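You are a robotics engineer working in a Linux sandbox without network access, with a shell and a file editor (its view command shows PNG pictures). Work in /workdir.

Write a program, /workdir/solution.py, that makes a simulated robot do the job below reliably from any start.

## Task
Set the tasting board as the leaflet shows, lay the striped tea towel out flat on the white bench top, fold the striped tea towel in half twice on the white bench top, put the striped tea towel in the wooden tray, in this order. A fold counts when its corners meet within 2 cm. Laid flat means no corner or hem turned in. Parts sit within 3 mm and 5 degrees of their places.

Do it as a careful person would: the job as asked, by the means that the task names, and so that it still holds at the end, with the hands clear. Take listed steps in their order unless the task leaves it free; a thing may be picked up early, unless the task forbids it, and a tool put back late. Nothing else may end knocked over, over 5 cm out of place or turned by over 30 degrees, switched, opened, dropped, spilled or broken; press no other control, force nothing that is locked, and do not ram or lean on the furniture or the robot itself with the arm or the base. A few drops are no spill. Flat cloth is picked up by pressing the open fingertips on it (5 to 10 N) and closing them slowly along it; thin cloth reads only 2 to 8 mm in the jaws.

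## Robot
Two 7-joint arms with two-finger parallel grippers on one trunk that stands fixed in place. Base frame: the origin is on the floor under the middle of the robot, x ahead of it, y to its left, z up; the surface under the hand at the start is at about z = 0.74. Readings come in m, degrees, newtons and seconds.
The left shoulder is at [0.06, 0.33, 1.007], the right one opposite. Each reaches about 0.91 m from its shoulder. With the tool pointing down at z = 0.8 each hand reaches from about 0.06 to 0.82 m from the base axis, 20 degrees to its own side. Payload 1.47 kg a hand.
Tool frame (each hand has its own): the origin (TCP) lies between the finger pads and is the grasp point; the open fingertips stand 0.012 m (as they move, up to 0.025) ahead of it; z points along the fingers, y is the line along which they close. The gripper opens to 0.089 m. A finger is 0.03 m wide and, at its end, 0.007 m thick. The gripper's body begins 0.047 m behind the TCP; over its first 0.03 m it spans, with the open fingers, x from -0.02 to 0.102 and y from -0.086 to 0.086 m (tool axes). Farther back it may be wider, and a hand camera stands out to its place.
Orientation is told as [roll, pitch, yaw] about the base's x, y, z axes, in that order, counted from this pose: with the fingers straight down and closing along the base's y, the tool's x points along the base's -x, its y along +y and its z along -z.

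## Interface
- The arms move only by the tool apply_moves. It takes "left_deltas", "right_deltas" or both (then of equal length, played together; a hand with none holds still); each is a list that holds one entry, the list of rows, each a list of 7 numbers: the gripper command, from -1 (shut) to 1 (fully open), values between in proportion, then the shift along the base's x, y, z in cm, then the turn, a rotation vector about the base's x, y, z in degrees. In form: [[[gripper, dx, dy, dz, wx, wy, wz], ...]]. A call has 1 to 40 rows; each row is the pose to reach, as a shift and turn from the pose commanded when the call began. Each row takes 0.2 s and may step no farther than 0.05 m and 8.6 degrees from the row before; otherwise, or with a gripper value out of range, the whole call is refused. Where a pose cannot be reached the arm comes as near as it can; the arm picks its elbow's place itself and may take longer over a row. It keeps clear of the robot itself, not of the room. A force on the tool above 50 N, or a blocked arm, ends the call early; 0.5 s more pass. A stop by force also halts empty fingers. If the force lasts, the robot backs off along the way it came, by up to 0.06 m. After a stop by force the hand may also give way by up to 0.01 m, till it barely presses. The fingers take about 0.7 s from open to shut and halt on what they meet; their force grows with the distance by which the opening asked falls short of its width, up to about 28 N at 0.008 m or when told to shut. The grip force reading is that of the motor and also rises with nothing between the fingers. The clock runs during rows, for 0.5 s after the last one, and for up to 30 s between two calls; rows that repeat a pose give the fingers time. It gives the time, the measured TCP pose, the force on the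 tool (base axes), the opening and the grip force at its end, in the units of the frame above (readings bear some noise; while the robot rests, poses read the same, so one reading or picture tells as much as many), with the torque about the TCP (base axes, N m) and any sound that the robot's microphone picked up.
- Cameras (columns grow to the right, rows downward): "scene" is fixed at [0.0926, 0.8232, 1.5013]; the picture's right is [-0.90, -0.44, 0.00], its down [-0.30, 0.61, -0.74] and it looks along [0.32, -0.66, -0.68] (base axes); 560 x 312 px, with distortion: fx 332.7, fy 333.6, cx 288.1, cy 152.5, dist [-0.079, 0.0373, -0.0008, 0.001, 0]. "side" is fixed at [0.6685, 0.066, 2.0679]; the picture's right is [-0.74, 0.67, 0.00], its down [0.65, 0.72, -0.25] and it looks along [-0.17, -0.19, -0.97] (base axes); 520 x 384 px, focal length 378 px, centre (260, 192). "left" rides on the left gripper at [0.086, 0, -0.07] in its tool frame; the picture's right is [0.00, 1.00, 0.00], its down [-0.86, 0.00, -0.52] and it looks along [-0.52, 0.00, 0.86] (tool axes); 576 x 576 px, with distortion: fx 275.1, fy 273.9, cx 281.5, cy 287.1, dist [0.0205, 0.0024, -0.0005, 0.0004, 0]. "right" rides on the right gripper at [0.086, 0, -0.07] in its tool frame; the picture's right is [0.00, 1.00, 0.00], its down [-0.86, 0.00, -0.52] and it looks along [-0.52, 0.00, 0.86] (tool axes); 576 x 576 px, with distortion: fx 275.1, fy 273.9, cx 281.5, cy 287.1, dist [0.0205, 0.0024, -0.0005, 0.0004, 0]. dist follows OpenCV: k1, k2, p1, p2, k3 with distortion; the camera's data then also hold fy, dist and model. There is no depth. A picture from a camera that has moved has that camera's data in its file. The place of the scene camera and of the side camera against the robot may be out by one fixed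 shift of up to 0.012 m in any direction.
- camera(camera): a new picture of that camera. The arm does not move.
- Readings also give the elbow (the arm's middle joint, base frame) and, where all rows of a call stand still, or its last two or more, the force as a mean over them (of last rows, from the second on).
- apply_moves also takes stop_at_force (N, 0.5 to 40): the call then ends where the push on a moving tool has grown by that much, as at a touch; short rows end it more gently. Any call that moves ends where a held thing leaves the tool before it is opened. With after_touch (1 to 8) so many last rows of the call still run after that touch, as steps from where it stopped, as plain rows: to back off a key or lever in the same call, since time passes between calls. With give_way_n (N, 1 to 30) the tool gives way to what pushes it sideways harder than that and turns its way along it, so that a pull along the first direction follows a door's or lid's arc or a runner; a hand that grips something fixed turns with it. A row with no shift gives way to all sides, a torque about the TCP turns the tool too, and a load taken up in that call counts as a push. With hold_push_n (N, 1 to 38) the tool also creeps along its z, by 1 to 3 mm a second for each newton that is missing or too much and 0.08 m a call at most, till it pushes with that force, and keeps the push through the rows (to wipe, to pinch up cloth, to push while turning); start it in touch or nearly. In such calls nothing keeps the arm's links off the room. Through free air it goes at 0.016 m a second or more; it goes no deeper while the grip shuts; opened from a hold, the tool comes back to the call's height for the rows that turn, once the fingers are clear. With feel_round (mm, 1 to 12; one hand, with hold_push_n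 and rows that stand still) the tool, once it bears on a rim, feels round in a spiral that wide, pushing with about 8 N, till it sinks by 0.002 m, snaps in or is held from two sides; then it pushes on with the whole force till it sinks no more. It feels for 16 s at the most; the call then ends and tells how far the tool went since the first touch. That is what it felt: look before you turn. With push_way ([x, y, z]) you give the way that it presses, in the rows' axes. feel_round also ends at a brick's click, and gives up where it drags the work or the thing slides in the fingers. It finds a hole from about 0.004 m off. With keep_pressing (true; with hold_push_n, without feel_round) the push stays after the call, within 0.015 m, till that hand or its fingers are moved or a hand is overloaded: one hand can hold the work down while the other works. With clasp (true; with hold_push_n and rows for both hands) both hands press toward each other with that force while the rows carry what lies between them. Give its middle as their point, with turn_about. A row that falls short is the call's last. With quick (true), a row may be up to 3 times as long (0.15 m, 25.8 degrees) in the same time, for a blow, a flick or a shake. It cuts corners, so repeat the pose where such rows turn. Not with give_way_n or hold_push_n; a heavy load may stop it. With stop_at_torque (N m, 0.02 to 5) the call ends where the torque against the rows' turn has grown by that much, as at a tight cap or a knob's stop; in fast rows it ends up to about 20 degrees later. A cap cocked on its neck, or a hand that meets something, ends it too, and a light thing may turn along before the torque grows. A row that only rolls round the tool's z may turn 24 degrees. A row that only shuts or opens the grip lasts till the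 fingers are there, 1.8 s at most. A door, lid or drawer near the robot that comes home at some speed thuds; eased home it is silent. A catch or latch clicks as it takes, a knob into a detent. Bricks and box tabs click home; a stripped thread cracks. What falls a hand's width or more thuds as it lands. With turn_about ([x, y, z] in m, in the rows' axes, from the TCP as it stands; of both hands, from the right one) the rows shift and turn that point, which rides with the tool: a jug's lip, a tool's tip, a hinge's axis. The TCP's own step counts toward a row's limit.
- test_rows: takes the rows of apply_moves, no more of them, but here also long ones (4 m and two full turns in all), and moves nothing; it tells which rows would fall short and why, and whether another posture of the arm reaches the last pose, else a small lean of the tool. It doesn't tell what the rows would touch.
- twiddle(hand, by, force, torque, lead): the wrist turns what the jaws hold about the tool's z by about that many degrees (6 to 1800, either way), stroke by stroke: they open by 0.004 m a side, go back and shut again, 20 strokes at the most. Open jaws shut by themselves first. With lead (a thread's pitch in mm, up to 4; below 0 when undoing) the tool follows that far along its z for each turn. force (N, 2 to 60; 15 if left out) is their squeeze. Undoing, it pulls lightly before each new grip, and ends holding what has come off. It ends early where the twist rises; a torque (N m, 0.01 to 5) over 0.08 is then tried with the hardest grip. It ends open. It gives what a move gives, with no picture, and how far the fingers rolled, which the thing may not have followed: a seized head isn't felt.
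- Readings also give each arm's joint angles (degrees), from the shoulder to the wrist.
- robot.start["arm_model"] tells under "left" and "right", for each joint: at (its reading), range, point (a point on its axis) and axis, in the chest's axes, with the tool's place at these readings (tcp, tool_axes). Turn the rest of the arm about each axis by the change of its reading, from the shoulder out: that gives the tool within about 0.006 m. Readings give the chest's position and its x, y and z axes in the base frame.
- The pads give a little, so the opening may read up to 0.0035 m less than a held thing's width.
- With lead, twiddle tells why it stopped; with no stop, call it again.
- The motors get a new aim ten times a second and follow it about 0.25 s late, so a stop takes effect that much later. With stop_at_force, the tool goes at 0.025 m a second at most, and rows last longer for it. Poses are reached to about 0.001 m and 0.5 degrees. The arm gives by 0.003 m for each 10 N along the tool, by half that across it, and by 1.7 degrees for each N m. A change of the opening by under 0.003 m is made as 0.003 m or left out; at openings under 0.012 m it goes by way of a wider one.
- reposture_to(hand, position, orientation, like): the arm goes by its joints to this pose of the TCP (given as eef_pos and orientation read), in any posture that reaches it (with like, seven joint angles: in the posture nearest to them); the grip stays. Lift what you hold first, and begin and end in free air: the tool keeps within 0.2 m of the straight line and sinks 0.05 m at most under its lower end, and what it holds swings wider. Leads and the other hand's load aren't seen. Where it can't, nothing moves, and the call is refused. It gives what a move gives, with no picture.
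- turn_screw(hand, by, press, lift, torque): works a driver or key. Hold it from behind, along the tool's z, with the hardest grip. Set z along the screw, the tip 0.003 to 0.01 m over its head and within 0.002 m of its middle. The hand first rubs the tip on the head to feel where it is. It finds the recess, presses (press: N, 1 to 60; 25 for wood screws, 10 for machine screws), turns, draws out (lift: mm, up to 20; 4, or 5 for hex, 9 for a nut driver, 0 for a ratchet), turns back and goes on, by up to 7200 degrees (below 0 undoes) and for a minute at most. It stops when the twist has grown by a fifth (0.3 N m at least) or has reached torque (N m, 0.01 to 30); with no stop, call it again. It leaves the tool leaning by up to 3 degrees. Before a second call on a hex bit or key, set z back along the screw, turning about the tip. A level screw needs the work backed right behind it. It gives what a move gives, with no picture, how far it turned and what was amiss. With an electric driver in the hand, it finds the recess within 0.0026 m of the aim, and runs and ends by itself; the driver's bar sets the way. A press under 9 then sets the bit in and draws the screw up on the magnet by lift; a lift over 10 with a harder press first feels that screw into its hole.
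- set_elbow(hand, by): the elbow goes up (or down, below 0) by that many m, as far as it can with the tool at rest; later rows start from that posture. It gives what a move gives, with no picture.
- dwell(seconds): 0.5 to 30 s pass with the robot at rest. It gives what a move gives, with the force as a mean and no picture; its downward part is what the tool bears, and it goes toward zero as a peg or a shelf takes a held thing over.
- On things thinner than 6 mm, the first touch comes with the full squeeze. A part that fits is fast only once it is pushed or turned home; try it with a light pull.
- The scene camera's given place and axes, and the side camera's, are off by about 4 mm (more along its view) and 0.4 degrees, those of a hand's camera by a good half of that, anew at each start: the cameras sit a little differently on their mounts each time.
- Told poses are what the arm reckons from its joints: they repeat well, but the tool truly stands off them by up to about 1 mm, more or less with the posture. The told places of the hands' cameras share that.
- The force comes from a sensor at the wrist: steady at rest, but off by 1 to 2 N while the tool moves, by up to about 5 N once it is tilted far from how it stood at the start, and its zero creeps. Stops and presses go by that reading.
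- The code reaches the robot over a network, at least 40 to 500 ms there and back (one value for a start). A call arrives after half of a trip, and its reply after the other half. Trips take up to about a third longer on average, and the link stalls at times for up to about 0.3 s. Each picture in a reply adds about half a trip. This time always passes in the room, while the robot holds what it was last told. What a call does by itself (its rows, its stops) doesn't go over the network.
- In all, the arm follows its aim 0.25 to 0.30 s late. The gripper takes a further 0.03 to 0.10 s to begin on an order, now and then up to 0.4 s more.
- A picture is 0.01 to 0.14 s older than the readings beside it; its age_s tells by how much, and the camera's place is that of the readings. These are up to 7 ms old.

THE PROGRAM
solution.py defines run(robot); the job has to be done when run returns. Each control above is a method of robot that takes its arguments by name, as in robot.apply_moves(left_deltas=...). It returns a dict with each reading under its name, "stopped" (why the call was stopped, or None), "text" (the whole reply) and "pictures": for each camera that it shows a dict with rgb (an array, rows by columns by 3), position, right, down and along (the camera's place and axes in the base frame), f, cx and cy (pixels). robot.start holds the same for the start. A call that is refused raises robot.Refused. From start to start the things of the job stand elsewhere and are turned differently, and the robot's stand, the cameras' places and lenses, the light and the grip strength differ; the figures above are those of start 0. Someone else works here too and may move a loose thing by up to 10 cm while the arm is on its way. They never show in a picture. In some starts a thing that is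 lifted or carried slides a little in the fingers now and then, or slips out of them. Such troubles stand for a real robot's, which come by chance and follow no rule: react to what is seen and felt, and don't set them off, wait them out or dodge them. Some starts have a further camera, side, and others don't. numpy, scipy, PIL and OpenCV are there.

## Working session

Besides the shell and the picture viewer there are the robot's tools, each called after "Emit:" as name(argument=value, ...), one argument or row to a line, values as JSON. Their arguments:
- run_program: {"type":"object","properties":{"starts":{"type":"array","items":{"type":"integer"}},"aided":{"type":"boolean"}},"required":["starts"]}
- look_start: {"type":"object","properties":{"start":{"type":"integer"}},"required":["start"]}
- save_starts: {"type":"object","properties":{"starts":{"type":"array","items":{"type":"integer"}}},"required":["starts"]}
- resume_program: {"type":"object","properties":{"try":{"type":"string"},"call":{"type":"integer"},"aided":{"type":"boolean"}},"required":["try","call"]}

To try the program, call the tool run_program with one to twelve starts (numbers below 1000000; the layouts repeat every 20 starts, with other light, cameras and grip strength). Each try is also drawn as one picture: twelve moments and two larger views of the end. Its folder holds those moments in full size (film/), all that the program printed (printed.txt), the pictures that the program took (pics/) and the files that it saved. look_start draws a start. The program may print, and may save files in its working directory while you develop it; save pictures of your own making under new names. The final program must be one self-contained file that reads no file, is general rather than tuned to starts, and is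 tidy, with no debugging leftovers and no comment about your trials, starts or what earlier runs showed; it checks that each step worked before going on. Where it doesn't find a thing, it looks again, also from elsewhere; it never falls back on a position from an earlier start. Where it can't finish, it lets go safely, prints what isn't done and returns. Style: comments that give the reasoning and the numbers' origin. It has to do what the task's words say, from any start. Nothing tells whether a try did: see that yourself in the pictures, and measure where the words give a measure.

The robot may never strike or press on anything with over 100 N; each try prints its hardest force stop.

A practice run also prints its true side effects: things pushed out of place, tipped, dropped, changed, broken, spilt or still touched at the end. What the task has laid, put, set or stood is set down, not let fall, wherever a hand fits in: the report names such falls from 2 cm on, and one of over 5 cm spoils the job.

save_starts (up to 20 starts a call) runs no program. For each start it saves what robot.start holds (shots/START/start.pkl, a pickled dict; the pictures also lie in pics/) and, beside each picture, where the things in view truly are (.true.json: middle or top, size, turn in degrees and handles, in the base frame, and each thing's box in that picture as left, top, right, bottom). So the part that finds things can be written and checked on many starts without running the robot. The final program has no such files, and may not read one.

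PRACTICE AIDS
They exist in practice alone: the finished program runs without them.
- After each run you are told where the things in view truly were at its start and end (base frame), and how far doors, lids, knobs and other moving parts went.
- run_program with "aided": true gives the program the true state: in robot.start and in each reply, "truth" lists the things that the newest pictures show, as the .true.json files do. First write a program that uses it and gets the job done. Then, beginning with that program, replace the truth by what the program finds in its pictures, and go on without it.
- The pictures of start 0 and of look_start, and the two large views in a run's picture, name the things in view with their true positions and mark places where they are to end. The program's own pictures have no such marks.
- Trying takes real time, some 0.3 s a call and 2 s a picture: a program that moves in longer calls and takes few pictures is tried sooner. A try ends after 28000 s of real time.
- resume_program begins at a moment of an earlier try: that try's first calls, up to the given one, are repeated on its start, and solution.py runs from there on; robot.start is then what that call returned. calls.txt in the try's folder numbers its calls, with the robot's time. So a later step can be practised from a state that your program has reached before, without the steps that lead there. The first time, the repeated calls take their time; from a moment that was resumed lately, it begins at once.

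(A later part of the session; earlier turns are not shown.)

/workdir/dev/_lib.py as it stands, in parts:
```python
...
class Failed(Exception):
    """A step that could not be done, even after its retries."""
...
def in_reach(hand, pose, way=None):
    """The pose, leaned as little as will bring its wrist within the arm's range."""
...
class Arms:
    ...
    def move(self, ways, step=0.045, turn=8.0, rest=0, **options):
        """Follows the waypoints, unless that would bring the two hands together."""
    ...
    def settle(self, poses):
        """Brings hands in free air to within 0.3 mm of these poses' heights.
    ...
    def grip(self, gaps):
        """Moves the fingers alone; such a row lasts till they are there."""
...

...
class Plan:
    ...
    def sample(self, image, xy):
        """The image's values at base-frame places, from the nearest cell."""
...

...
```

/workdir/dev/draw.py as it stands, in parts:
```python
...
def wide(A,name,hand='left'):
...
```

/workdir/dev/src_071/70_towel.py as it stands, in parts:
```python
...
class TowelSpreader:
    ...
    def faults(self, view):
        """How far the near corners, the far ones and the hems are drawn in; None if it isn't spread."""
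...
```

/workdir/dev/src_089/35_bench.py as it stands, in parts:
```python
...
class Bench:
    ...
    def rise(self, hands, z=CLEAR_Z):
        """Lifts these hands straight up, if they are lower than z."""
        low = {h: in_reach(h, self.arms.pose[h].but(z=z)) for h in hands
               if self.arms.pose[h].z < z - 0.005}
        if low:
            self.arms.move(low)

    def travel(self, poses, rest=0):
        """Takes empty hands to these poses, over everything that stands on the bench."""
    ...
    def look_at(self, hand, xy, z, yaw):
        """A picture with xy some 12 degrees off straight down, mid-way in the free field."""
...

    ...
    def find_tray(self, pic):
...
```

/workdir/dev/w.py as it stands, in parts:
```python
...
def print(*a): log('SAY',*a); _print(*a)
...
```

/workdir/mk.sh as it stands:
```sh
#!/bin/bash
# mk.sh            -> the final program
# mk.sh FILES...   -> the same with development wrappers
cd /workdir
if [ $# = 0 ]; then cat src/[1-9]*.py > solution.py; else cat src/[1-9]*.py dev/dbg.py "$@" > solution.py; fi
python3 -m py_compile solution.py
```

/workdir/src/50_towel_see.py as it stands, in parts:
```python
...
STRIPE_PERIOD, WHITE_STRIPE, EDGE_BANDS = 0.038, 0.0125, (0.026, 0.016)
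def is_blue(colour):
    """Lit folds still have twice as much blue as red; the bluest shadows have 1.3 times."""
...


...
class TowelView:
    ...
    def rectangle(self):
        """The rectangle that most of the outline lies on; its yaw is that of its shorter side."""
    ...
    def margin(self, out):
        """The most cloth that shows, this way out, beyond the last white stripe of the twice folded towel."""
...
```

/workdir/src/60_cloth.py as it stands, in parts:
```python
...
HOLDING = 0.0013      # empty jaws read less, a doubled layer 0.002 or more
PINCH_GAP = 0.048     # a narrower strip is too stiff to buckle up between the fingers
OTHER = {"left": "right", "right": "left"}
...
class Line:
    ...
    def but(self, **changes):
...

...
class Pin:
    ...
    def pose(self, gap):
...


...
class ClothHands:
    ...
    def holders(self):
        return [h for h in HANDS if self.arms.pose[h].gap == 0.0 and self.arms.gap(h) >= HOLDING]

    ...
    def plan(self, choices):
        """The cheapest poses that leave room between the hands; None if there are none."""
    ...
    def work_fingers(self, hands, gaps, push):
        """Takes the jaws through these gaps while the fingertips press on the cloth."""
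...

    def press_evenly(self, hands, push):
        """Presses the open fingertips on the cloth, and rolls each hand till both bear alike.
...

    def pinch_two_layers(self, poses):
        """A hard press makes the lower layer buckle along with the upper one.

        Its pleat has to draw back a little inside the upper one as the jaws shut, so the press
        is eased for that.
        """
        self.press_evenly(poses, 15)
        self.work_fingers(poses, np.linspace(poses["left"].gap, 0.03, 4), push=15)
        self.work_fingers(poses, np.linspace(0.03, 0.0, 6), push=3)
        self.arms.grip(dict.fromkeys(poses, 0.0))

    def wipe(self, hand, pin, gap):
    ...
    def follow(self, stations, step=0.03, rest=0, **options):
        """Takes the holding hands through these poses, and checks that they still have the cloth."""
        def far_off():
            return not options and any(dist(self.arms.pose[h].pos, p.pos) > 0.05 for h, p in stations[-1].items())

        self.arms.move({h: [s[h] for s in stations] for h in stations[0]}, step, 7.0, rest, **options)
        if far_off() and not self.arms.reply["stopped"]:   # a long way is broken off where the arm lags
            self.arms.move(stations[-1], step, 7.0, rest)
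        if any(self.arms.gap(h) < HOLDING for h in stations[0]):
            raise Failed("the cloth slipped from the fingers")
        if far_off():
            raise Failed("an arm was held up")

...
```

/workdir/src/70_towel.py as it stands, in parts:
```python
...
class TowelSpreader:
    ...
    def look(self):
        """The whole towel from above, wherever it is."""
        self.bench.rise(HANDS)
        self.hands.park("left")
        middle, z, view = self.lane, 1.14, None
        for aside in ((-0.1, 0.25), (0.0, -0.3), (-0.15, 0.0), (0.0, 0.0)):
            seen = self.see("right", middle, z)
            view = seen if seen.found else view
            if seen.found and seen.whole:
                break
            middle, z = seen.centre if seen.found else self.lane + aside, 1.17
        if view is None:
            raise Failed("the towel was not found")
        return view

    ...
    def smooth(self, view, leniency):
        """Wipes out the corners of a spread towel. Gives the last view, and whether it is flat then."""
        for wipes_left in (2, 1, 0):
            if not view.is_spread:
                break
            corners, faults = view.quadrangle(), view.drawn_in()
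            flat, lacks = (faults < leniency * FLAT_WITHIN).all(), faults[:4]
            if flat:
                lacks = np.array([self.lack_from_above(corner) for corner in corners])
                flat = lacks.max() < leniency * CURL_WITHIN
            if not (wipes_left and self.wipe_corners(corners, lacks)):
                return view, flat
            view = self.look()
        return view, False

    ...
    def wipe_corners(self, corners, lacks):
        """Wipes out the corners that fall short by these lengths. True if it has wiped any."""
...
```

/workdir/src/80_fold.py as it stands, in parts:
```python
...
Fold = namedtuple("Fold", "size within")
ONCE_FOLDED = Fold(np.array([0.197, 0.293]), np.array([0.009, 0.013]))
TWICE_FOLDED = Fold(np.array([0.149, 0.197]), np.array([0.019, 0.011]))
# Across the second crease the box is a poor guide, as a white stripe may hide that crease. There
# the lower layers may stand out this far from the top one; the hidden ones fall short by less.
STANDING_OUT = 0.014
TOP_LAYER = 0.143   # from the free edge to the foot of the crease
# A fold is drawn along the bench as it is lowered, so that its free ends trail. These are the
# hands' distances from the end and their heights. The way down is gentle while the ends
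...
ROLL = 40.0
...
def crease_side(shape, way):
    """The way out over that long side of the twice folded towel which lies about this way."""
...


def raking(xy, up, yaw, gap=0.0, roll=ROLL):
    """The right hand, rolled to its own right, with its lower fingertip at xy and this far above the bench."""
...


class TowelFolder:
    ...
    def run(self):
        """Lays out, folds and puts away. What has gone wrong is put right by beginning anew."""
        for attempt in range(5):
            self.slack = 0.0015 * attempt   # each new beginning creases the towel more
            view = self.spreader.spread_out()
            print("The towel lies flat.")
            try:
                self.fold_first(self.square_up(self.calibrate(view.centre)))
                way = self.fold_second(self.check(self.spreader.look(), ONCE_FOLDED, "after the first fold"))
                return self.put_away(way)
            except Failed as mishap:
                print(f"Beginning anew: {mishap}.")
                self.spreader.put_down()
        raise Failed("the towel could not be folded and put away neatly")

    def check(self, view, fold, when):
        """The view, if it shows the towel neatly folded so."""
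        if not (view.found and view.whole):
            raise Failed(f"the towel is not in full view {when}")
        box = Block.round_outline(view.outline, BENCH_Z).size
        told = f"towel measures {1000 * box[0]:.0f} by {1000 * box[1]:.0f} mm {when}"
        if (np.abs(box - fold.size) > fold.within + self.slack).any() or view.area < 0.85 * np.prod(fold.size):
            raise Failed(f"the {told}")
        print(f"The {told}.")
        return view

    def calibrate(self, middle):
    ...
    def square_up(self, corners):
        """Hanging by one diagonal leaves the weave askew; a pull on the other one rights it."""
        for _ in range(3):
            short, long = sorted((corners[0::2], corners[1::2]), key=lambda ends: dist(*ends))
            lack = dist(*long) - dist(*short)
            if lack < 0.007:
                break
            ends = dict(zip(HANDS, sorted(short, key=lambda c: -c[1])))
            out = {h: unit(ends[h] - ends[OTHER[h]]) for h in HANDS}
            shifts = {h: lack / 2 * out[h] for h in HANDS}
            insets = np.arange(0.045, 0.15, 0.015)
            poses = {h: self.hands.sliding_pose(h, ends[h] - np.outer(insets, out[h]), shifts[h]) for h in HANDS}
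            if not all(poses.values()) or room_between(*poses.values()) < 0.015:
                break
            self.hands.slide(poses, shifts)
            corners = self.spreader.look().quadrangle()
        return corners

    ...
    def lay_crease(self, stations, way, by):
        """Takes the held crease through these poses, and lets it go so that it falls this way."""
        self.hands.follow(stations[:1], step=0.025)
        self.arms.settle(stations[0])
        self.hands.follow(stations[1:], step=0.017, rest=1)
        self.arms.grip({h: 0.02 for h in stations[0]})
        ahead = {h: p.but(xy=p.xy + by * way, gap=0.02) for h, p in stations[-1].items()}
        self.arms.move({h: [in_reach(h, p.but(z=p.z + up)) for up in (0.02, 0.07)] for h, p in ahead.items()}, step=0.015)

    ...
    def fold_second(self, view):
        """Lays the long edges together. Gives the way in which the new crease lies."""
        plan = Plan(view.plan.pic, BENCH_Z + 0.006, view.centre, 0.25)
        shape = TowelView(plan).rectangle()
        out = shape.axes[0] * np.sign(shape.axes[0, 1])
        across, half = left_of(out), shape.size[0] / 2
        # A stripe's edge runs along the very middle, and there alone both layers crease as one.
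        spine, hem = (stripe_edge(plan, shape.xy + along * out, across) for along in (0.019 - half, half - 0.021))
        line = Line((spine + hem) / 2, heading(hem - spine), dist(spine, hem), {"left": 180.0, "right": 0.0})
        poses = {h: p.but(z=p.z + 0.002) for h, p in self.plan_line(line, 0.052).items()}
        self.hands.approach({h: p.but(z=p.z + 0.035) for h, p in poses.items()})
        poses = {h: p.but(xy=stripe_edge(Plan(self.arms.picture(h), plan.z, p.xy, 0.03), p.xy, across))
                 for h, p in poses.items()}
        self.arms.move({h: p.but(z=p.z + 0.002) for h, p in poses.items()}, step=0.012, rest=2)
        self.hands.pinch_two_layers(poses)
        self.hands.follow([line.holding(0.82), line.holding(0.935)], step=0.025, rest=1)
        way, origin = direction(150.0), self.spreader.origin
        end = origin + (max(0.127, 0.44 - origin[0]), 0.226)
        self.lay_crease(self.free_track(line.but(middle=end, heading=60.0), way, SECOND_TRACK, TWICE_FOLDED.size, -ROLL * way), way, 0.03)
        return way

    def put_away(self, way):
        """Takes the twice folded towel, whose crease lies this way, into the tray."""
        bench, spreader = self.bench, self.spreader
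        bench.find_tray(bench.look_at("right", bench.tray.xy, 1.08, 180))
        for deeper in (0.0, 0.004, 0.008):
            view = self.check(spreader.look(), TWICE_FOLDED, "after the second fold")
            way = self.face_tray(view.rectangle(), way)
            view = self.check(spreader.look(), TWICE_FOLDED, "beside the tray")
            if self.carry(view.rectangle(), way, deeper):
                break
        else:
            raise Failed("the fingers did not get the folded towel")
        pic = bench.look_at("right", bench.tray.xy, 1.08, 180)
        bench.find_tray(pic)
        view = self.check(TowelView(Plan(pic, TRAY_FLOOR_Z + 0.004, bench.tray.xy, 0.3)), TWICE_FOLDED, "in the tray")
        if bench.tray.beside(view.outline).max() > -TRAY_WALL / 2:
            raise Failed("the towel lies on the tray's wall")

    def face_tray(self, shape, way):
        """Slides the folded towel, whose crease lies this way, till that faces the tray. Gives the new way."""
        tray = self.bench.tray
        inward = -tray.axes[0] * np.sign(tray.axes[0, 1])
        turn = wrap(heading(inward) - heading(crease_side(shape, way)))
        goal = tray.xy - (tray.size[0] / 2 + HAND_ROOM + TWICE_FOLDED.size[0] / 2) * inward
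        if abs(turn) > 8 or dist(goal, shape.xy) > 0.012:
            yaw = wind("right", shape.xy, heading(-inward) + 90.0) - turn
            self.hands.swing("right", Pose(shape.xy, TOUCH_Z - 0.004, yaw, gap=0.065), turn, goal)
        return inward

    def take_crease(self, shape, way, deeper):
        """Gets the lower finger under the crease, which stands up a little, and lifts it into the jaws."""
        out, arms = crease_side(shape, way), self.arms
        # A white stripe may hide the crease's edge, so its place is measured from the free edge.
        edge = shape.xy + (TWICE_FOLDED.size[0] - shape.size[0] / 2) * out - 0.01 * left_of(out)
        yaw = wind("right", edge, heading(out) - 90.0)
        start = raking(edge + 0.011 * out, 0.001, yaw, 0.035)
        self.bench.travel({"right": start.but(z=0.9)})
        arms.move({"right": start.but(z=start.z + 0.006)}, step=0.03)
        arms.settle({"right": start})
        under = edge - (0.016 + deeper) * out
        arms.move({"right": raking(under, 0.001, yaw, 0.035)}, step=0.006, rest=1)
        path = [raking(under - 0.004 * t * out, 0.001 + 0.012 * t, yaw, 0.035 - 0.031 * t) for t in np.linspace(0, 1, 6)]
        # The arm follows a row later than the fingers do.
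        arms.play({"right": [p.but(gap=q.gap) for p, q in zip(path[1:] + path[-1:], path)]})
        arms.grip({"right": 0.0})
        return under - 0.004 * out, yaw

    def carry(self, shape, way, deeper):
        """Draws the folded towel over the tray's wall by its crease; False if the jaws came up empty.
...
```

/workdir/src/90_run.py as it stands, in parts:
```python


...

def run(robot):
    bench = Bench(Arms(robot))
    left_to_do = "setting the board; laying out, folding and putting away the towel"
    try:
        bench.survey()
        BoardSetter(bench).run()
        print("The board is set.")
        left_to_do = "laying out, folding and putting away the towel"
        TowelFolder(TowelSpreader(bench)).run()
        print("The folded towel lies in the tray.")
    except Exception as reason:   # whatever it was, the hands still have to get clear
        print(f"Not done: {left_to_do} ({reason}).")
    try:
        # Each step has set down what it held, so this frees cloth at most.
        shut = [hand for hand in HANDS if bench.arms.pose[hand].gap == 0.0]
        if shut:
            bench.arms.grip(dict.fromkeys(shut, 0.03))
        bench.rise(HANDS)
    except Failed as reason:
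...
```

```bash
cd /workdir; python3 - <<'E'
def sub(p,*pairs):
    s=open(p).read()
    for a,b in pairs:
        assert s.count(a)==1,(p,a)
        s=s.replace(a,b)
    open(p,'w').write(s)
sub('src/80_fold.py',
('''TWICE_FOLDED = Fold(np.array([0.149, 0.197]), np.array([0.019, 0.011]))
# Across the second crease the box is a poor guide, as a white stripe may hide that crease. There
# the lower layers may stand out this far from the top one; the hidden ones fall short by less.
STANDING_OUT = 0.014
TOP_LAYER = 0.143   # from the free edge to the foot of the crease
''','''TWICE_FOLDED = Fold(np.array([0.147, 0.197]), np.array([0.013, 0.011]))
# Across the second crease the box is a rough guide, as a white stripe may hide that crease. So the
# lower layers may also stand out from the top one by no more than this; blur makes 4 mm of it.
STANDING_OUT = 0.0155
TOP_LAYER = 0.143   # from the free edge to the foot of the crease
'''),
('''                way = self.fold_second(self.check(self.spreader.look(), ONCE_FOLDED, "after the first fold"))
                return self.put_away(way)
''','''                way, band = self.fold_second(self.check(self.spreader.look(), ONCE_FOLDED, "after the first fold"))
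                view = self.check(self.spreader.look(), TWICE_FOLDED, "after the second fold")
                return self.put_away(self.check_layers(view, way, band), way)
'''),
('''    def check(self, view, fold, when):''','''    def check(self, view, fold, when, slack=0.0):'''),
('''        if (np.abs(box - fold.size) > fold.within + self.slack).any() or view.area < 0.85 * np.prod(fold.size):
            raise Failed(f"the {told}")
        print(f"The {told}.")
        return view
''','''        if (np.abs(box - fold.size) > fold.within + self.slack + slack).any() or view.area < 0.82 * np.prod(fold.size):
            raise Failed(f"the {told}")
        print(f"The {told}.")
        return view

    def check_layers(self, view, way, band):
        """The view, if the free edges lie under the top one, whose blue band is this wide."""
        beyond = view.margin(-crease_side(view.rectangle(), way)) - band
        told = f"lower layers stand out by {1000 * beyond:.0f} mm"
        if beyond > STANDING_OUT + self.slack:
            raise Failed(f"the {told}")
        print(f"The {told}.")
        return view
'''),
('''        """Lays the long edges together. Gives the way in which the new crease lies."""''',
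 '''        """Lays the long edges together. Gives the way in which the crease lies, and the top edge's band."""'''),
('half - 0.021))','half - 0.018))'),
('''        self.hands.pinch_two_layers(poses)
''','''        self.hands.pinch_two_layers(poses, "left")
'''),
('''-ROLL * way), way, 0.03)
        return way

    def put_away(self, way):
        """Takes the twice folded towel, whose crease lies this way, into the tray."""
        bench, spreader = self.bench, self.spreader
        bench.find_tray(bench.look_at("right", bench.tray.xy, 1.08, 180))
        for deeper in (0.0, 0.004, 0.008):
            view = self.check(spreader.look(), TWICE_FOLDED, "after the second fold")
            way = self.face_tray(view.rectangle(), way)
            view = self.check(spreader.look(), TWICE_FOLDED, "beside the tray")
            if self.carry(view.rectangle(), way, deeper):
                break
''','''-ROLL * way), way, 0.03)
        # The line's right half has come to lie on top. The half with the middle white stripe has the narrow band.
        right, left = (is_blue(plan.sample(plan.colour, np.linspace(spine, hem, 20) + aside * across)).sum()
                       for aside in (-0.006, 0.006))
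        return way, min(EDGE_BANDS) if right < left else max(EDGE_BANDS)

    def put_away(self, view, way):
        """Takes the twice folded towel, whose crease lies this way, into the tray."""
        bench, spreader = self.bench, self.spreader
        later = 0.004   # the fold has passed its check; the next ones only have to show that it holds
        for deeper in (0.0, 0.004, 0.008):
            bench.find_tray(bench.look_at("right", bench.tray.xy, 1.08, 180))
            way = self.face_tray(view.rectangle(), way)
            view = self.check(spreader.look(), TWICE_FOLDED, "beside the tray", later)
            if self.carry(view.rectangle(), way, deeper):
                break
            view = self.check(spreader.look(), TWICE_FOLDED, "after a missed grip", later)
'''),
('''TWICE_FOLDED, "in the tray")''','''TWICE_FOLDED, "in the tray", later / 2)'''),
('HAND_ROOM + TWICE_FOLDED.size[0] / 2','HAND_ROOM + TOP_LAYER / 2'),
('(TWICE_FOLDED.size[0] - shape.size[0] / 2) * out','(TOP_LAYER - shape.size[0] / 2) * out'),
('raking(edge + 0.011 * out,','raking(edge + (0.011 + deeper) * out,'),
('if lack < 0.007:','if lack < 0.006:'),
)
sub('src/60_cloth.py',
('''PINCH_GAP = 0.048 ''','''LIGHT_GAP = 0.006     # four layers fill this loosely, and are held with 3 to 5 N
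PINCH_GAP = 0.048 '''),
('self.arms.pose[h].gap == 0.0 and','self.arms.pose[h].gap <= LIGHT_GAP and'),
('''    def pinch_two_layers(self, poses):
        """A hard press makes the lower layer buckle along with the upper one.

        Its pleat has to draw back a little inside the upper one as the jaws shut, so the press
        is eased for that.
        """
        self.press_evenly(poses, 15)
        self.work_fingers(poses, np.linspace(poses["left"].gap, 0.03, 4), push=15)
        self.work_fingers(poses, np.linspace(0.03, 0.0, 6), push=3)
        self.arms.grip(dict.fromkeys(poses, 0.0))
''','''    def pinch_two_layers(self, poses, at_hems):
        """A hard press makes the lower layer buckle along with the upper one.

        Once the pleat stands, the press is eased so that the fingers slide up to it and gather no
        more. The hand at the open hems grips lightly, or it would squeeze the inner pleat out.
        """
        self.press_evenly(poses, 15)
        self.work_fingers(poses, np.linspace(poses[at_hems].gap, 0.024, 5), push=15)
        self.work_fingers(poses, np.linspace(0.024, LIGHT_GAP, 4), push=2)
        self.arms.grip({OTHER[at_hems]: 0.0})
'''),
('''        self.arms.move({h: [s[h] for s in stations] for h in stations[0]}, step, 7.0, rest, **options)
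''','''        stations = [{h: p.but(gap=self.arms.pose[h].gap) for h, p in s.items()} for s in stations]
        self.arms.move({h: [s[h] for s in stations] for h in stations[0]}, step, 7.0, rest, **options)
'''),
)
sub('src/80_fold.py',('self.arms.settle(stations[0])','self.arms.settle({h: p.but(gap=self.arms.pose[h].gap) for h, p in stations[0].items()})'))
sub('src/90_run.py',('bench.arms.pose[hand].gap == 0.0','bench.arms.pose[hand].gap <= LIGHT_GAP'))
sub('src/35_bench.py',('''        if low:
            self.arms.move(low)
''','''        if low and not self.arms.move(low):
            # A hand that leans away from the chest may have its arm against it; upright, it is free.
            self.arms.move({h: in_reach(h, p.but(lean=(0.0, 0.0))) for h, p in low.items()})
'''))
sub('src/70_towel.py',('''            if not (wipes_left and self.wipe_corners(corners, lacks)):
''','''            # Where a whole edge is turned under, a wipe does no good and the finger may hook in it.
            if not (wipes_left and faults[5:].max() < 0.02 and self.wipe_corners(corners, lacks)):
'''),
('''            middle, z = seen.centre if seen.found else self.lane + aside, 1.17
''','''            middle, z = seen.centre if seen.found else self.lane + aside, 1.17
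            middle[0] = max(middle[0], self.lane[0] - 0.15)   # the hand stays over the bench
'''))
E
grep -n "gap == 0\|gap=0.0" src/*.py | cut -c1-140; grep "LOOK\|SAY\|faults\|WIPE" runs/095_start8/log.txt | cut -c1-120; python3 dev/vw.py 095_start8 6 0.4 'o[0-9]*'
```

```text
src/40_board.py:34:                if self.hand.gap == 0.0:   # china is never let go in the air
src/40_board.py:133:                upright = grasp.but(z=BENCH_Z + step.grip_z, lean=(TIPPED_DEGREES - lean) * way, gap=0.0)
src/40_board.py:143:            self.go(grasp.but(z=upright.z + 0.012, gap=0.0), upright.but(z=upright.z + 0.015),
src/60_cloth.py:151:            self.arms.move({h: p.but(z=p.z + 0.012, gap=0.0) for h, p in poses.items()})
src/60_cloth.py:196:            while self.bench.clearance(hand_points(poses[hand].but(gap=0.045))) < 0.006:
src/60_cloth.py:203:    def release(self, hands, gap=0.045):
src/60_cloth.py:210:            ends = [in_reach(hand, Pose(at, TOUCH_Z, mid_yaw(hand, xy), gap=0.03)) for at in (xy, xy + shift)]
src/70_towel.py:243:            stations.append({hand: in_reach(hand, Pose(xy, z, within_turn(hand, xy, 125.0 + self.grips[hand].flip), gap=
src/70_towel.py:340:            self.arms.move({hand: [in_reach(hand, Pose(xy, z, within_turn(hand, xy, pose.yaw), gap=0.0))
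src/80_fold.py:33:def raking(xy, up, yaw, gap=0.0, roll=ROLL):
src/80_fold.py:140:        ahead = {h: p.but(xy=p.xy + by * way, gap=0.02) for h, p in stations[-1].items()}
src/80_fold.py:205:            self.hands.swing("right", Pose(shape.xy, TOUCH_Z - 0.004, yaw, gap=0.065), turn, goal)
SAY The board is set.
LOOK 1 call 95 open 0.21 top 0.809 d[88 111 171 111 205 127] z[1 1 2 1] area 0.02129 
LOOK 2 call 167 open 0.42 top 0.774 d[272 268 261 255 405 17] z[1 4 13 1] area 0.04659 
SAY Laying out again: the cloth slipped from the fingers.
LOOK 3 call 187 open 0.24 top 0.798 d[107 19 120 45 49 133] z[1 1 3 14] area 0.02511 
LOOK 4 call 202 open 0.16 top 0.802 d[127 60 72 102 74 125] z[1 10 4 26] area 0.01658 
LOOK 5 call 278 open 0.47 top 0.785 d[178 196 275 340 415 163] z[1 11 12 2] area 0.05223 
LOOK 6 call 315 open 0.84 top 0.768 d[170 293 382 377 431 450] z[4 10 5 1] area 0.09325 
faults [ 5. 11.  4. 11. 13. 16. 38.]
WIPE True [ 0.6853 -0.2815] [-0.7597  0.6502] 0.06788
WIPE True [ 0.3759 -0.0973] [ 0.6752 -0.7376] 0.06679
LOOK 7 call 329 open 0.85 top 0.769 d[180 293 390 381 432 464] z[4 1 5 1] area 0.09476 
faults [ 4.  8. 12.  8. 14. 14. 33.]
WIPE True [ 0.6963 -0.2864] [-0.7681  0.6403] 0.06103
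WIPE True [ 0.6726 -0.1309] [-0.7062 -0.708 ] 0.06916
WIPE True [ 0.373  -0.0928] [ 0.6829 -0.7305] 0.06118
LOOK 8 call 351 open 0.9 top 0.763 d[182 289 390 375 425 465] z[4 1 5 1] area 0.1008 
faults [ 4.  5. 40.  5. 37. 14. 14.]
SAY Not done: laying out, folding and putting away the towel (too long).
```

View /workdir/v/a.jpg

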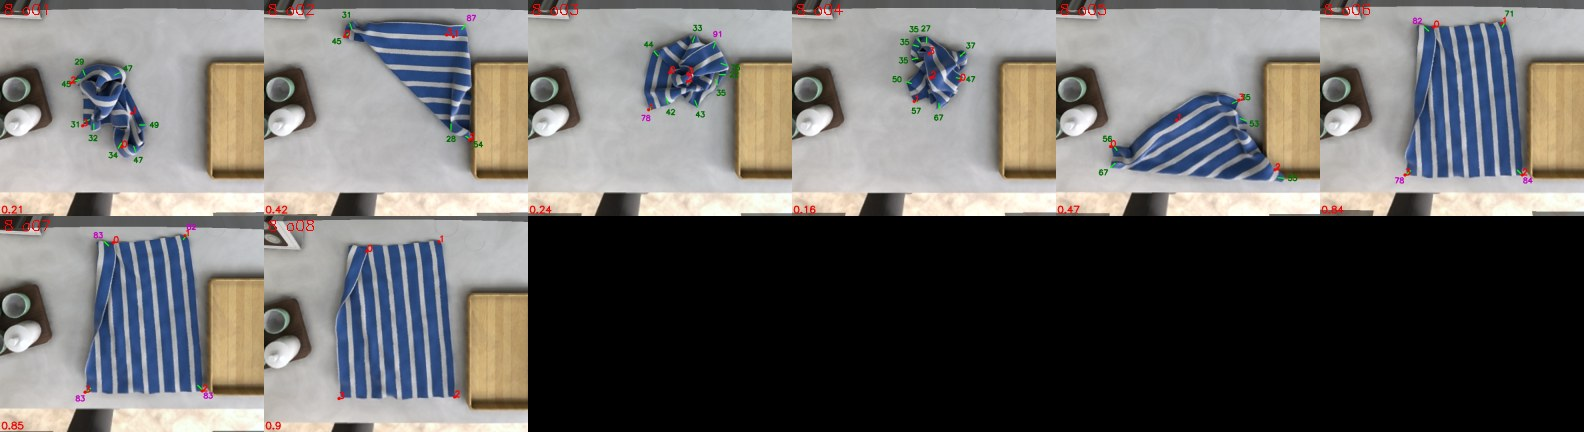

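```bash
cd /workdir && ./mk.sh && python -m py_compile solution.py && wc -l solution.py src/* && cat src/80_fold.py src/90_run.py
```

```text
  2073 solution.py
   287 src/10_motion.py
   131 src/20_camera.py
   216 src/30_room.py
   107 src/35_bench.py
   330 src/40_board.py
   149 src/50_towel_see.py
   242 src/60_cloth.py
   342 src/70_towel.py
   245 src/80_fold.py
    24 src/90_run.py
  4146 total


# ---------------------------------------------------------------------------- folding the towel

# A fold's size across and along its crease, as its blue measures, and how much the box round it
# may differ from that. Corners that miss each other enlarge the box by half of their distance
# across the crease and by all of it along the crease; wavy edges and blur add 4 to 6 mm.
Fold = namedtuple("Fold", "size within")
ONCE_FOLDED = Fold(np.array([0.197, 0.293]), np.array([0.009, 0.013]))
TWICE_FOLDED = Fold(np.array([0.147, 0.197]), np.array([0.013, 0.011]))
# Across the second crease the box is a rough guide, as a white stripe may hide that crease. So the
# lower layers may also stand out from the top one by no more than this; blur makes 4 mm of it.
STANDING_OUT = 0.0155
TOP_LAYER = 0.143   # from the free edge to the foot of the crease
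# A fold is drawn along the bench as it is lowered, so that its free ends trail. These are the
# hands' distances from the end and their heights. The way down is gentle while the ends
# touch down one by one: an end that flares forward would stub and roll under.
FIRST_TRACK = ((0.24, 0.2), (0.18, 0.155), (0.048, 0.035), (0.013, 0.006), (0.0, 0.006))
SECOND_TRACK = ((0.26, 0.138), (0.24, 0.127), (0.07, 0.066), (0.013, 0.006), (0.0, 0.006))
# Where a pile bends up into the jaws, its bottom layer has the longest way and ends up short.
# Fingers that point back by this many degrees take nearly half of that bend out.
ROLL = 40.0
HAND_ROOM = 0.066   # what a hand with that roll needs between the crease and the tray's wall
# The fingertip's way past that wall, its height and the roll; it stays up till the free edge is in.
TRAY_TRACK = ((0.14, 0.05, ROLL), (0.164, 0.012, 25.0))


def crease_side(shape, way):
    """The way out over that long side of the twice folded towel which lies about this way."""
    return shape.axes[0] * np.sign(shape.axes[0] @ way)


def raking(xy, up, yaw, gap=0.0, roll=ROLL):
    """The right hand, rolled to its own right, with its lower fingertip at xy and this far above the bench."""
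    back, sin, cos = direction(yaw - 90.0), np.sin(np.radians(roll)), np.cos(np.radians(roll))
    # The finger is 7 mm thick, and it is its outer edge that is lowest.
    return in_reach("right", Pose(xy + (gap / 2 * cos - fingertip(gap) * sin) * back,
                                  BENCH_Z + up + (gap / 2 + 0.007) * sin + fingertip(gap) * cos, yaw, roll * back, gap))


class TowelFolder:
    """Each fold is made by pinching both ends of the crease and lifting: the halves fall together."""

    def __init__(self, spreader):
        self.spreader, self.bench = spreader, spreader.bench
        self.arms, self.hands = spreader.arms, spreader.hands
        self.slack = 0.0

    def run(self):
        """Lays out, folds and puts away. What has gone wrong is put right by beginning anew."""
        for attempt in range(5):
            self.slack = 0.0015 * attempt   # each new beginning creases the towel more
            view = self.spreader.spread_out()
            print("The towel lies flat.")
            try:
                self.fold_first(self.square_up(self.calibrate(view.centre)))
                way, band = self.fold_second(self.check(self.spreader.look(), ONCE_FOLDED, "after the first fold"))
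                view = self.check(self.spreader.look(), TWICE_FOLDED, "after the second fold")
                return self.put_away(self.check_layers(view, way, band), way)
            except Failed as mishap:
                print(f"Beginning anew: {mishap}.")
                self.spreader.put_down()
        raise Failed("the towel could not be folded and put away neatly")

    def check(self, view, fold, when, slack=0.0):
        """The view, if it shows the towel neatly folded so."""
        if not (view.found and view.whole):
            raise Failed(f"the towel is not in full view {when}")
        box = Block.round_outline(view.outline, BENCH_Z).size
        told = f"towel measures {1000 * box[0]:.0f} by {1000 * box[1]:.0f} mm {when}"
        if (np.abs(box - fold.size) > fold.within + self.slack + slack).any() or view.area < 0.82 * np.prod(fold.size):
            raise Failed(f"the {told}")
        print(f"The {told}.")
        return view

    def check_layers(self, view, way, band):
        """The view, if the free edges lie under the top one, whose blue band is this wide."""
        beyond = view.margin(-crease_side(view.rectangle(), way)) - band
        told = f"lower layers stand out by {1000 * beyond:.0f} mm"
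        if beyond > STANDING_OUT + self.slack:
            raise Failed(f"the {told}")
        print(f"The {told}.")
        return view

    def calibrate(self, middle):
        """Sees the flat towel from three sides; that tells how the right camera sits."""
        self.arms.mount["right"] = np.zeros(6)
        views = [self.spreader.see("right", middle, z, yaw) for yaw, z in ((180, 1.08), (270, 1.13), (90, 1.13))]
        if not all(v.found and v.is_spread for v in views):
            raise Failed("the towel no longer lies flat")
        self.arms.mount["right"], corners = fit_mount([(v.plan.pic, v.quadrangle()) for v in views], BENCH_Z + 0.002)
        return corners

    def square_up(self, corners):
        """Hanging by one diagonal leaves the weave askew; a pull on the other one rights it."""
        for _ in range(3):
            short, long = sorted((corners[0::2], corners[1::2]), key=lambda ends: dist(*ends))
            lack = dist(*long) - dist(*short)
            if lack < 0.006:
                break
            ends = dict(zip(HANDS, sorted(short, key=lambda c: -c[1])))
            out = {h: unit(ends[h] - ends[OTHER[h]]) for h in HANDS}
            shifts = {h: lack / 2 * out[h] for h in HANDS}
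            insets = np.arange(0.045, 0.15, 0.015)
            poses = {h: self.hands.sliding_pose(h, ends[h] - np.outer(insets, out[h]), shifts[h]) for h in HANDS}
            if not all(poses.values()) or room_between(*poses.values()) < 0.015:
                break
            self.hands.slide(poses, shifts)
            corners = self.spreader.look().quadrangle()
        return corners

    def plan_line(self, line, gap):
        way = direction(line.heading)
        spots = dict(zip(HANDS, (line.middle + line.span / 2 * way, line.middle - line.span / 2 * way)))
        poses = self.hands.plan({h: self.hands.pinch_choices(h, xy, [line.heading + line.flips[h]], gap)
                                 for h, xy in spots.items()})
        if not poses:
            raise Failed("the towel's middle is out of reach")
        return poses

    def free_track(self, line, way, track, size, lean=(0.0, 0.0)):
        """The poses that lay a fold of this size behind the line, clear of what stands about."""
        options = []
        for shift in 0.012 * np.array([(x, y) for x in (-1, 0, 1) for y in range(-3, 2)]):
            end = line.middle + shift
            stations = [line.but(middle=end - back * way).holding(TOUCH_Z + up, lean) for back, up in track]
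            cloth = Block(end - size[0] / 2 * way, BENCH_Z, size, heading(way)).corners
            points = [hand_points(p) for s in stations for p in s.values()]
            points += [(*xy, BENCH_Z) for xy in np.linspace(cloth, np.roll(cloth, 1, 0), 20).reshape(-1, 2)]
            room = min(self.bench.clearance(np.vstack(points)), cloth[:, 0].min() - self.bench.edge, 0.01)
            options.append((room - 0.1 * np.linalg.norm(shift), stations))
        return max(options, key=lambda o: o[0])[1]

    def lay_crease(self, stations, way, by):
        """Takes the held crease through these poses, and lets it go so that it falls this way."""
        self.hands.follow(stations[:1], step=0.025)
        self.arms.settle({h: p.but(gap=self.arms.pose[h].gap) for h, p in stations[0].items()})
        self.hands.follow(stations[1:], step=0.017, rest=1)
        self.arms.grip({h: 0.02 for h in stations[0]})
        ahead = {h: p.but(xy=p.xy + by * way, gap=0.02) for h, p in stations[-1].items()}
        self.arms.move({h: [in_reach(h, p.but(z=p.z + up)) for up in (0.02, 0.07)] for h, p in ahead.items()}, step=0.015)

    def fold_first(self, corners):
        """Lays the short hems together, and leaves the towel turned so that both hands can fold it again."""
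        near_right, far_right, far_left, near_left = corners
        left, right = (near_left + far_left) / 2, (near_right + far_right) / 2
        line = Line((left + right) / 2, heading(left - right), dist(left, right) - 2 * FROM_ACROSS, dict.fromkeys(HANDS, 0.0))
        self.hands.pinch(self.plan_line(line, 0.05), evenly=True)
        self.hands.follow([line.holding(0.82), line.holding(0.985)], step=0.025, rest=1)
        way, origin = direction(240.0), self.spreader.origin
        end = origin + (max(0.19, 0.485 - origin[0]), max(0.19, -0.25 - origin[1])) + 0.085 * way
        self.lay_crease(self.free_track(line.but(middle=end, heading=150.0), way, FIRST_TRACK, ONCE_FOLDED.size), way, 0.025)

    def fold_second(self, view):
        """Lays the long edges together. Gives the way in which the crease lies, and the top edge's band."""
        plan = Plan(view.plan.pic, BENCH_Z + 0.006, view.centre, 0.25)
        shape = TowelView(plan).rectangle()
        out = shape.axes[0] * np.sign(shape.axes[0, 1])
        across, half = left_of(out), shape.size[0] / 2
        # A stripe's edge runs along the very middle, and there alone both layers crease as one.
        spine, hem = (stripe_edge(plan, shape.xy + along * out, across) for along in (0.019 - half, half - 0.018))
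        line = Line((spine + hem) / 2, heading(hem - spine), dist(spine, hem), {"left": 180.0, "right": 0.0})
        poses = {h: p.but(z=p.z + 0.002) for h, p in self.plan_line(line, 0.052).items()}
        self.hands.approach({h: p.but(z=p.z + 0.035) for h, p in poses.items()})
        poses = {h: p.but(xy=stripe_edge(Plan(self.arms.picture(h), plan.z, p.xy, 0.03), p.xy, across))
                 for h, p in poses.items()}
        self.arms.move({h: p.but(z=p.z + 0.002) for h, p in poses.items()}, step=0.012, rest=2)
        self.hands.pinch_two_layers(poses, "left")
        self.hands.follow([line.holding(0.82), line.holding(0.935)], step=0.025, rest=1)
        way, origin = direction(150.0), self.spreader.origin
        end = origin + (max(0.127, 0.44 - origin[0]), 0.226)
        self.lay_crease(self.free_track(line.but(middle=end, heading=60.0), way, SECOND_TRACK, TWICE_FOLDED.size, -ROLL * way), way, 0.03)
        # The line's right half has come to lie on top. The half with the middle white stripe has the narrow band.
        right, left = (is_blue(plan.sample(plan.colour, np.linspace(spine, hem, 20) + aside * across)).sum()
                       for aside in (-0.006, 0.006))
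        return way, min(EDGE_BANDS) if right < left else max(EDGE_BANDS)

    def put_away(self, view, way):
        """Takes the twice folded towel, whose crease lies this way, into the tray."""
        bench, spreader = self.bench, self.spreader
        later = 0.004   # the fold has passed its check; the next ones only have to show that it holds
        for deeper in (0.0, 0.004, 0.008):
            bench.find_tray(bench.look_at("right", bench.tray.xy, 1.08, 180))
            way = self.face_tray(view.rectangle(), way)
            view = self.check(spreader.look(), TWICE_FOLDED, "beside the tray", later)
            if self.carry(view.rectangle(), way, deeper):
                break
            view = self.check(spreader.look(), TWICE_FOLDED, "after a missed grip", later)
        else:
            raise Failed("the fingers did not get the folded towel")
        pic = bench.look_at("right", bench.tray.xy, 1.08, 180)
        bench.find_tray(pic)
        view = self.check(TowelView(Plan(pic, TRAY_FLOOR_Z + 0.004, bench.tray.xy, 0.3)), TWICE_FOLDED, "in the tray", later / 2)
        if bench.tray.beside(view.outline).max() > -TRAY_WALL / 2:
            raise Failed("the towel lies on the tray's wall")

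    def face_tray(self, shape, way):
        """Slides the folded towel, whose crease lies this way, till that faces the tray. Gives the new way."""
        tray = self.bench.tray
        inward = -tray.axes[0] * np.sign(tray.axes[0, 1])
        turn = wrap(heading(inward) - heading(crease_side(shape, way)))
        goal = tray.xy - (tray.size[0] / 2 + HAND_ROOM + TOP_LAYER / 2) * inward
        if abs(turn) > 8 or dist(goal, shape.xy) > 0.012:
            yaw = wind("right", shape.xy, heading(-inward) + 90.0) - turn
            self.hands.swing("right", Pose(shape.xy, TOUCH_Z - 0.004, yaw, gap=0.065), turn, goal)
        return inward

    def take_crease(self, shape, way, deeper):
        """Gets the lower finger under the crease, which stands up a little, and lifts it into the jaws."""
        out, arms = crease_side(shape, way), self.arms
        # A white stripe may hide the crease's edge, so its place is measured from the free edge.
        edge = shape.xy + (TOP_LAYER - shape.size[0] / 2) * out - 0.01 * left_of(out)
        yaw = wind("right", edge, heading(out) - 90.0)
        start = raking(edge + (0.011 + deeper) * out, 0.001, yaw, 0.035)
        self.bench.travel({"right": start.but(z=0.9)})
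        arms.move({"right": start.but(z=start.z + 0.006)}, step=0.03)
        arms.settle({"right": start})
        under = edge - (0.016 + deeper) * out
        arms.move({"right": raking(under, 0.001, yaw, 0.035)}, step=0.006, rest=1)
        path = [raking(under - 0.004 * t * out, 0.001 + 0.012 * t, yaw, 0.035 - 0.031 * t) for t in np.linspace(0, 1, 6)]
        # The arm follows a row later than the fingers do.
        arms.play({"right": [p.but(gap=q.gap) for p, q in zip(path[1:] + path[-1:], path)]})
        arms.grip({"right": 0.0})
        return under - 0.004 * out, yaw

    def carry(self, shape, way, deeper):
        """Draws the folded towel over the tray's wall by its crease; False if the jaws came up empty.

        Hung from one hand, it would sag open.
        """
        spot, yaw = self.take_crease(shape, way, deeper)
        if not self.hands.holders:
            self.hands.release(["right"], 0.02)
            return False
        tray, aside = self.bench.tray, -0.01 * left_of(way)
        wall, along = tray.xy - tray.size[0] / 2 * way + aside, wind("right", tray.xy, heading(way) - 90.0)
        self.hands.follow([{"right": raking(spot, 0.026, yaw)}, {"right": raking(spot + 0.01 * way, 0.056, along)},
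                           {"right": raking(wall + 0.02 * way, 0.056, along)}], step=0.015)
        self.hands.follow([{"right": raking(wall + past * way, up, along, roll=roll)} for past, up, roll in TRAY_TRACK],
                          step=0.015, rest=2)
        self.arms.grip({"right": 0.02})
        pose = self.arms.pose["right"]
        self.arms.move({"right": [in_reach("right", pose.but(xy=pose.xy + 0.03 * way, z=pose.z + up))
                                  for up in (0.025, 0.07)]}, step=0.015)
        return True


# ---------------------------------------------------------------------------- the job

def run(robot):
    bench = Bench(Arms(robot))
    left_to_do = "setting the board; laying out, folding and putting away the towel"
    try:
        bench.survey()
        BoardSetter(bench).run()
        print("The board is set.")
        left_to_do = "laying out, folding and putting away the towel"
        TowelFolder(TowelSpreader(bench)).run()
        print("The folded towel lies in the tray.")
    except Exception as reason:   # whatever it was, the hands still have to get clear
        print(f"Not done: {left_to_do} ({reason}).")
    try:
        # Each step has set down what it held, so this frees cloth at most.
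        shut = [hand for hand in HANDS if bench.arms.pose[hand].gap <= LIGHT_GAP]
        if shut:
            bench.arms.grip(dict.fromkeys(shut, 0.03))
        bench.rise(HANDS)
    except Failed as reason:
        print(f"The hands are not clear ({reason}).")
```

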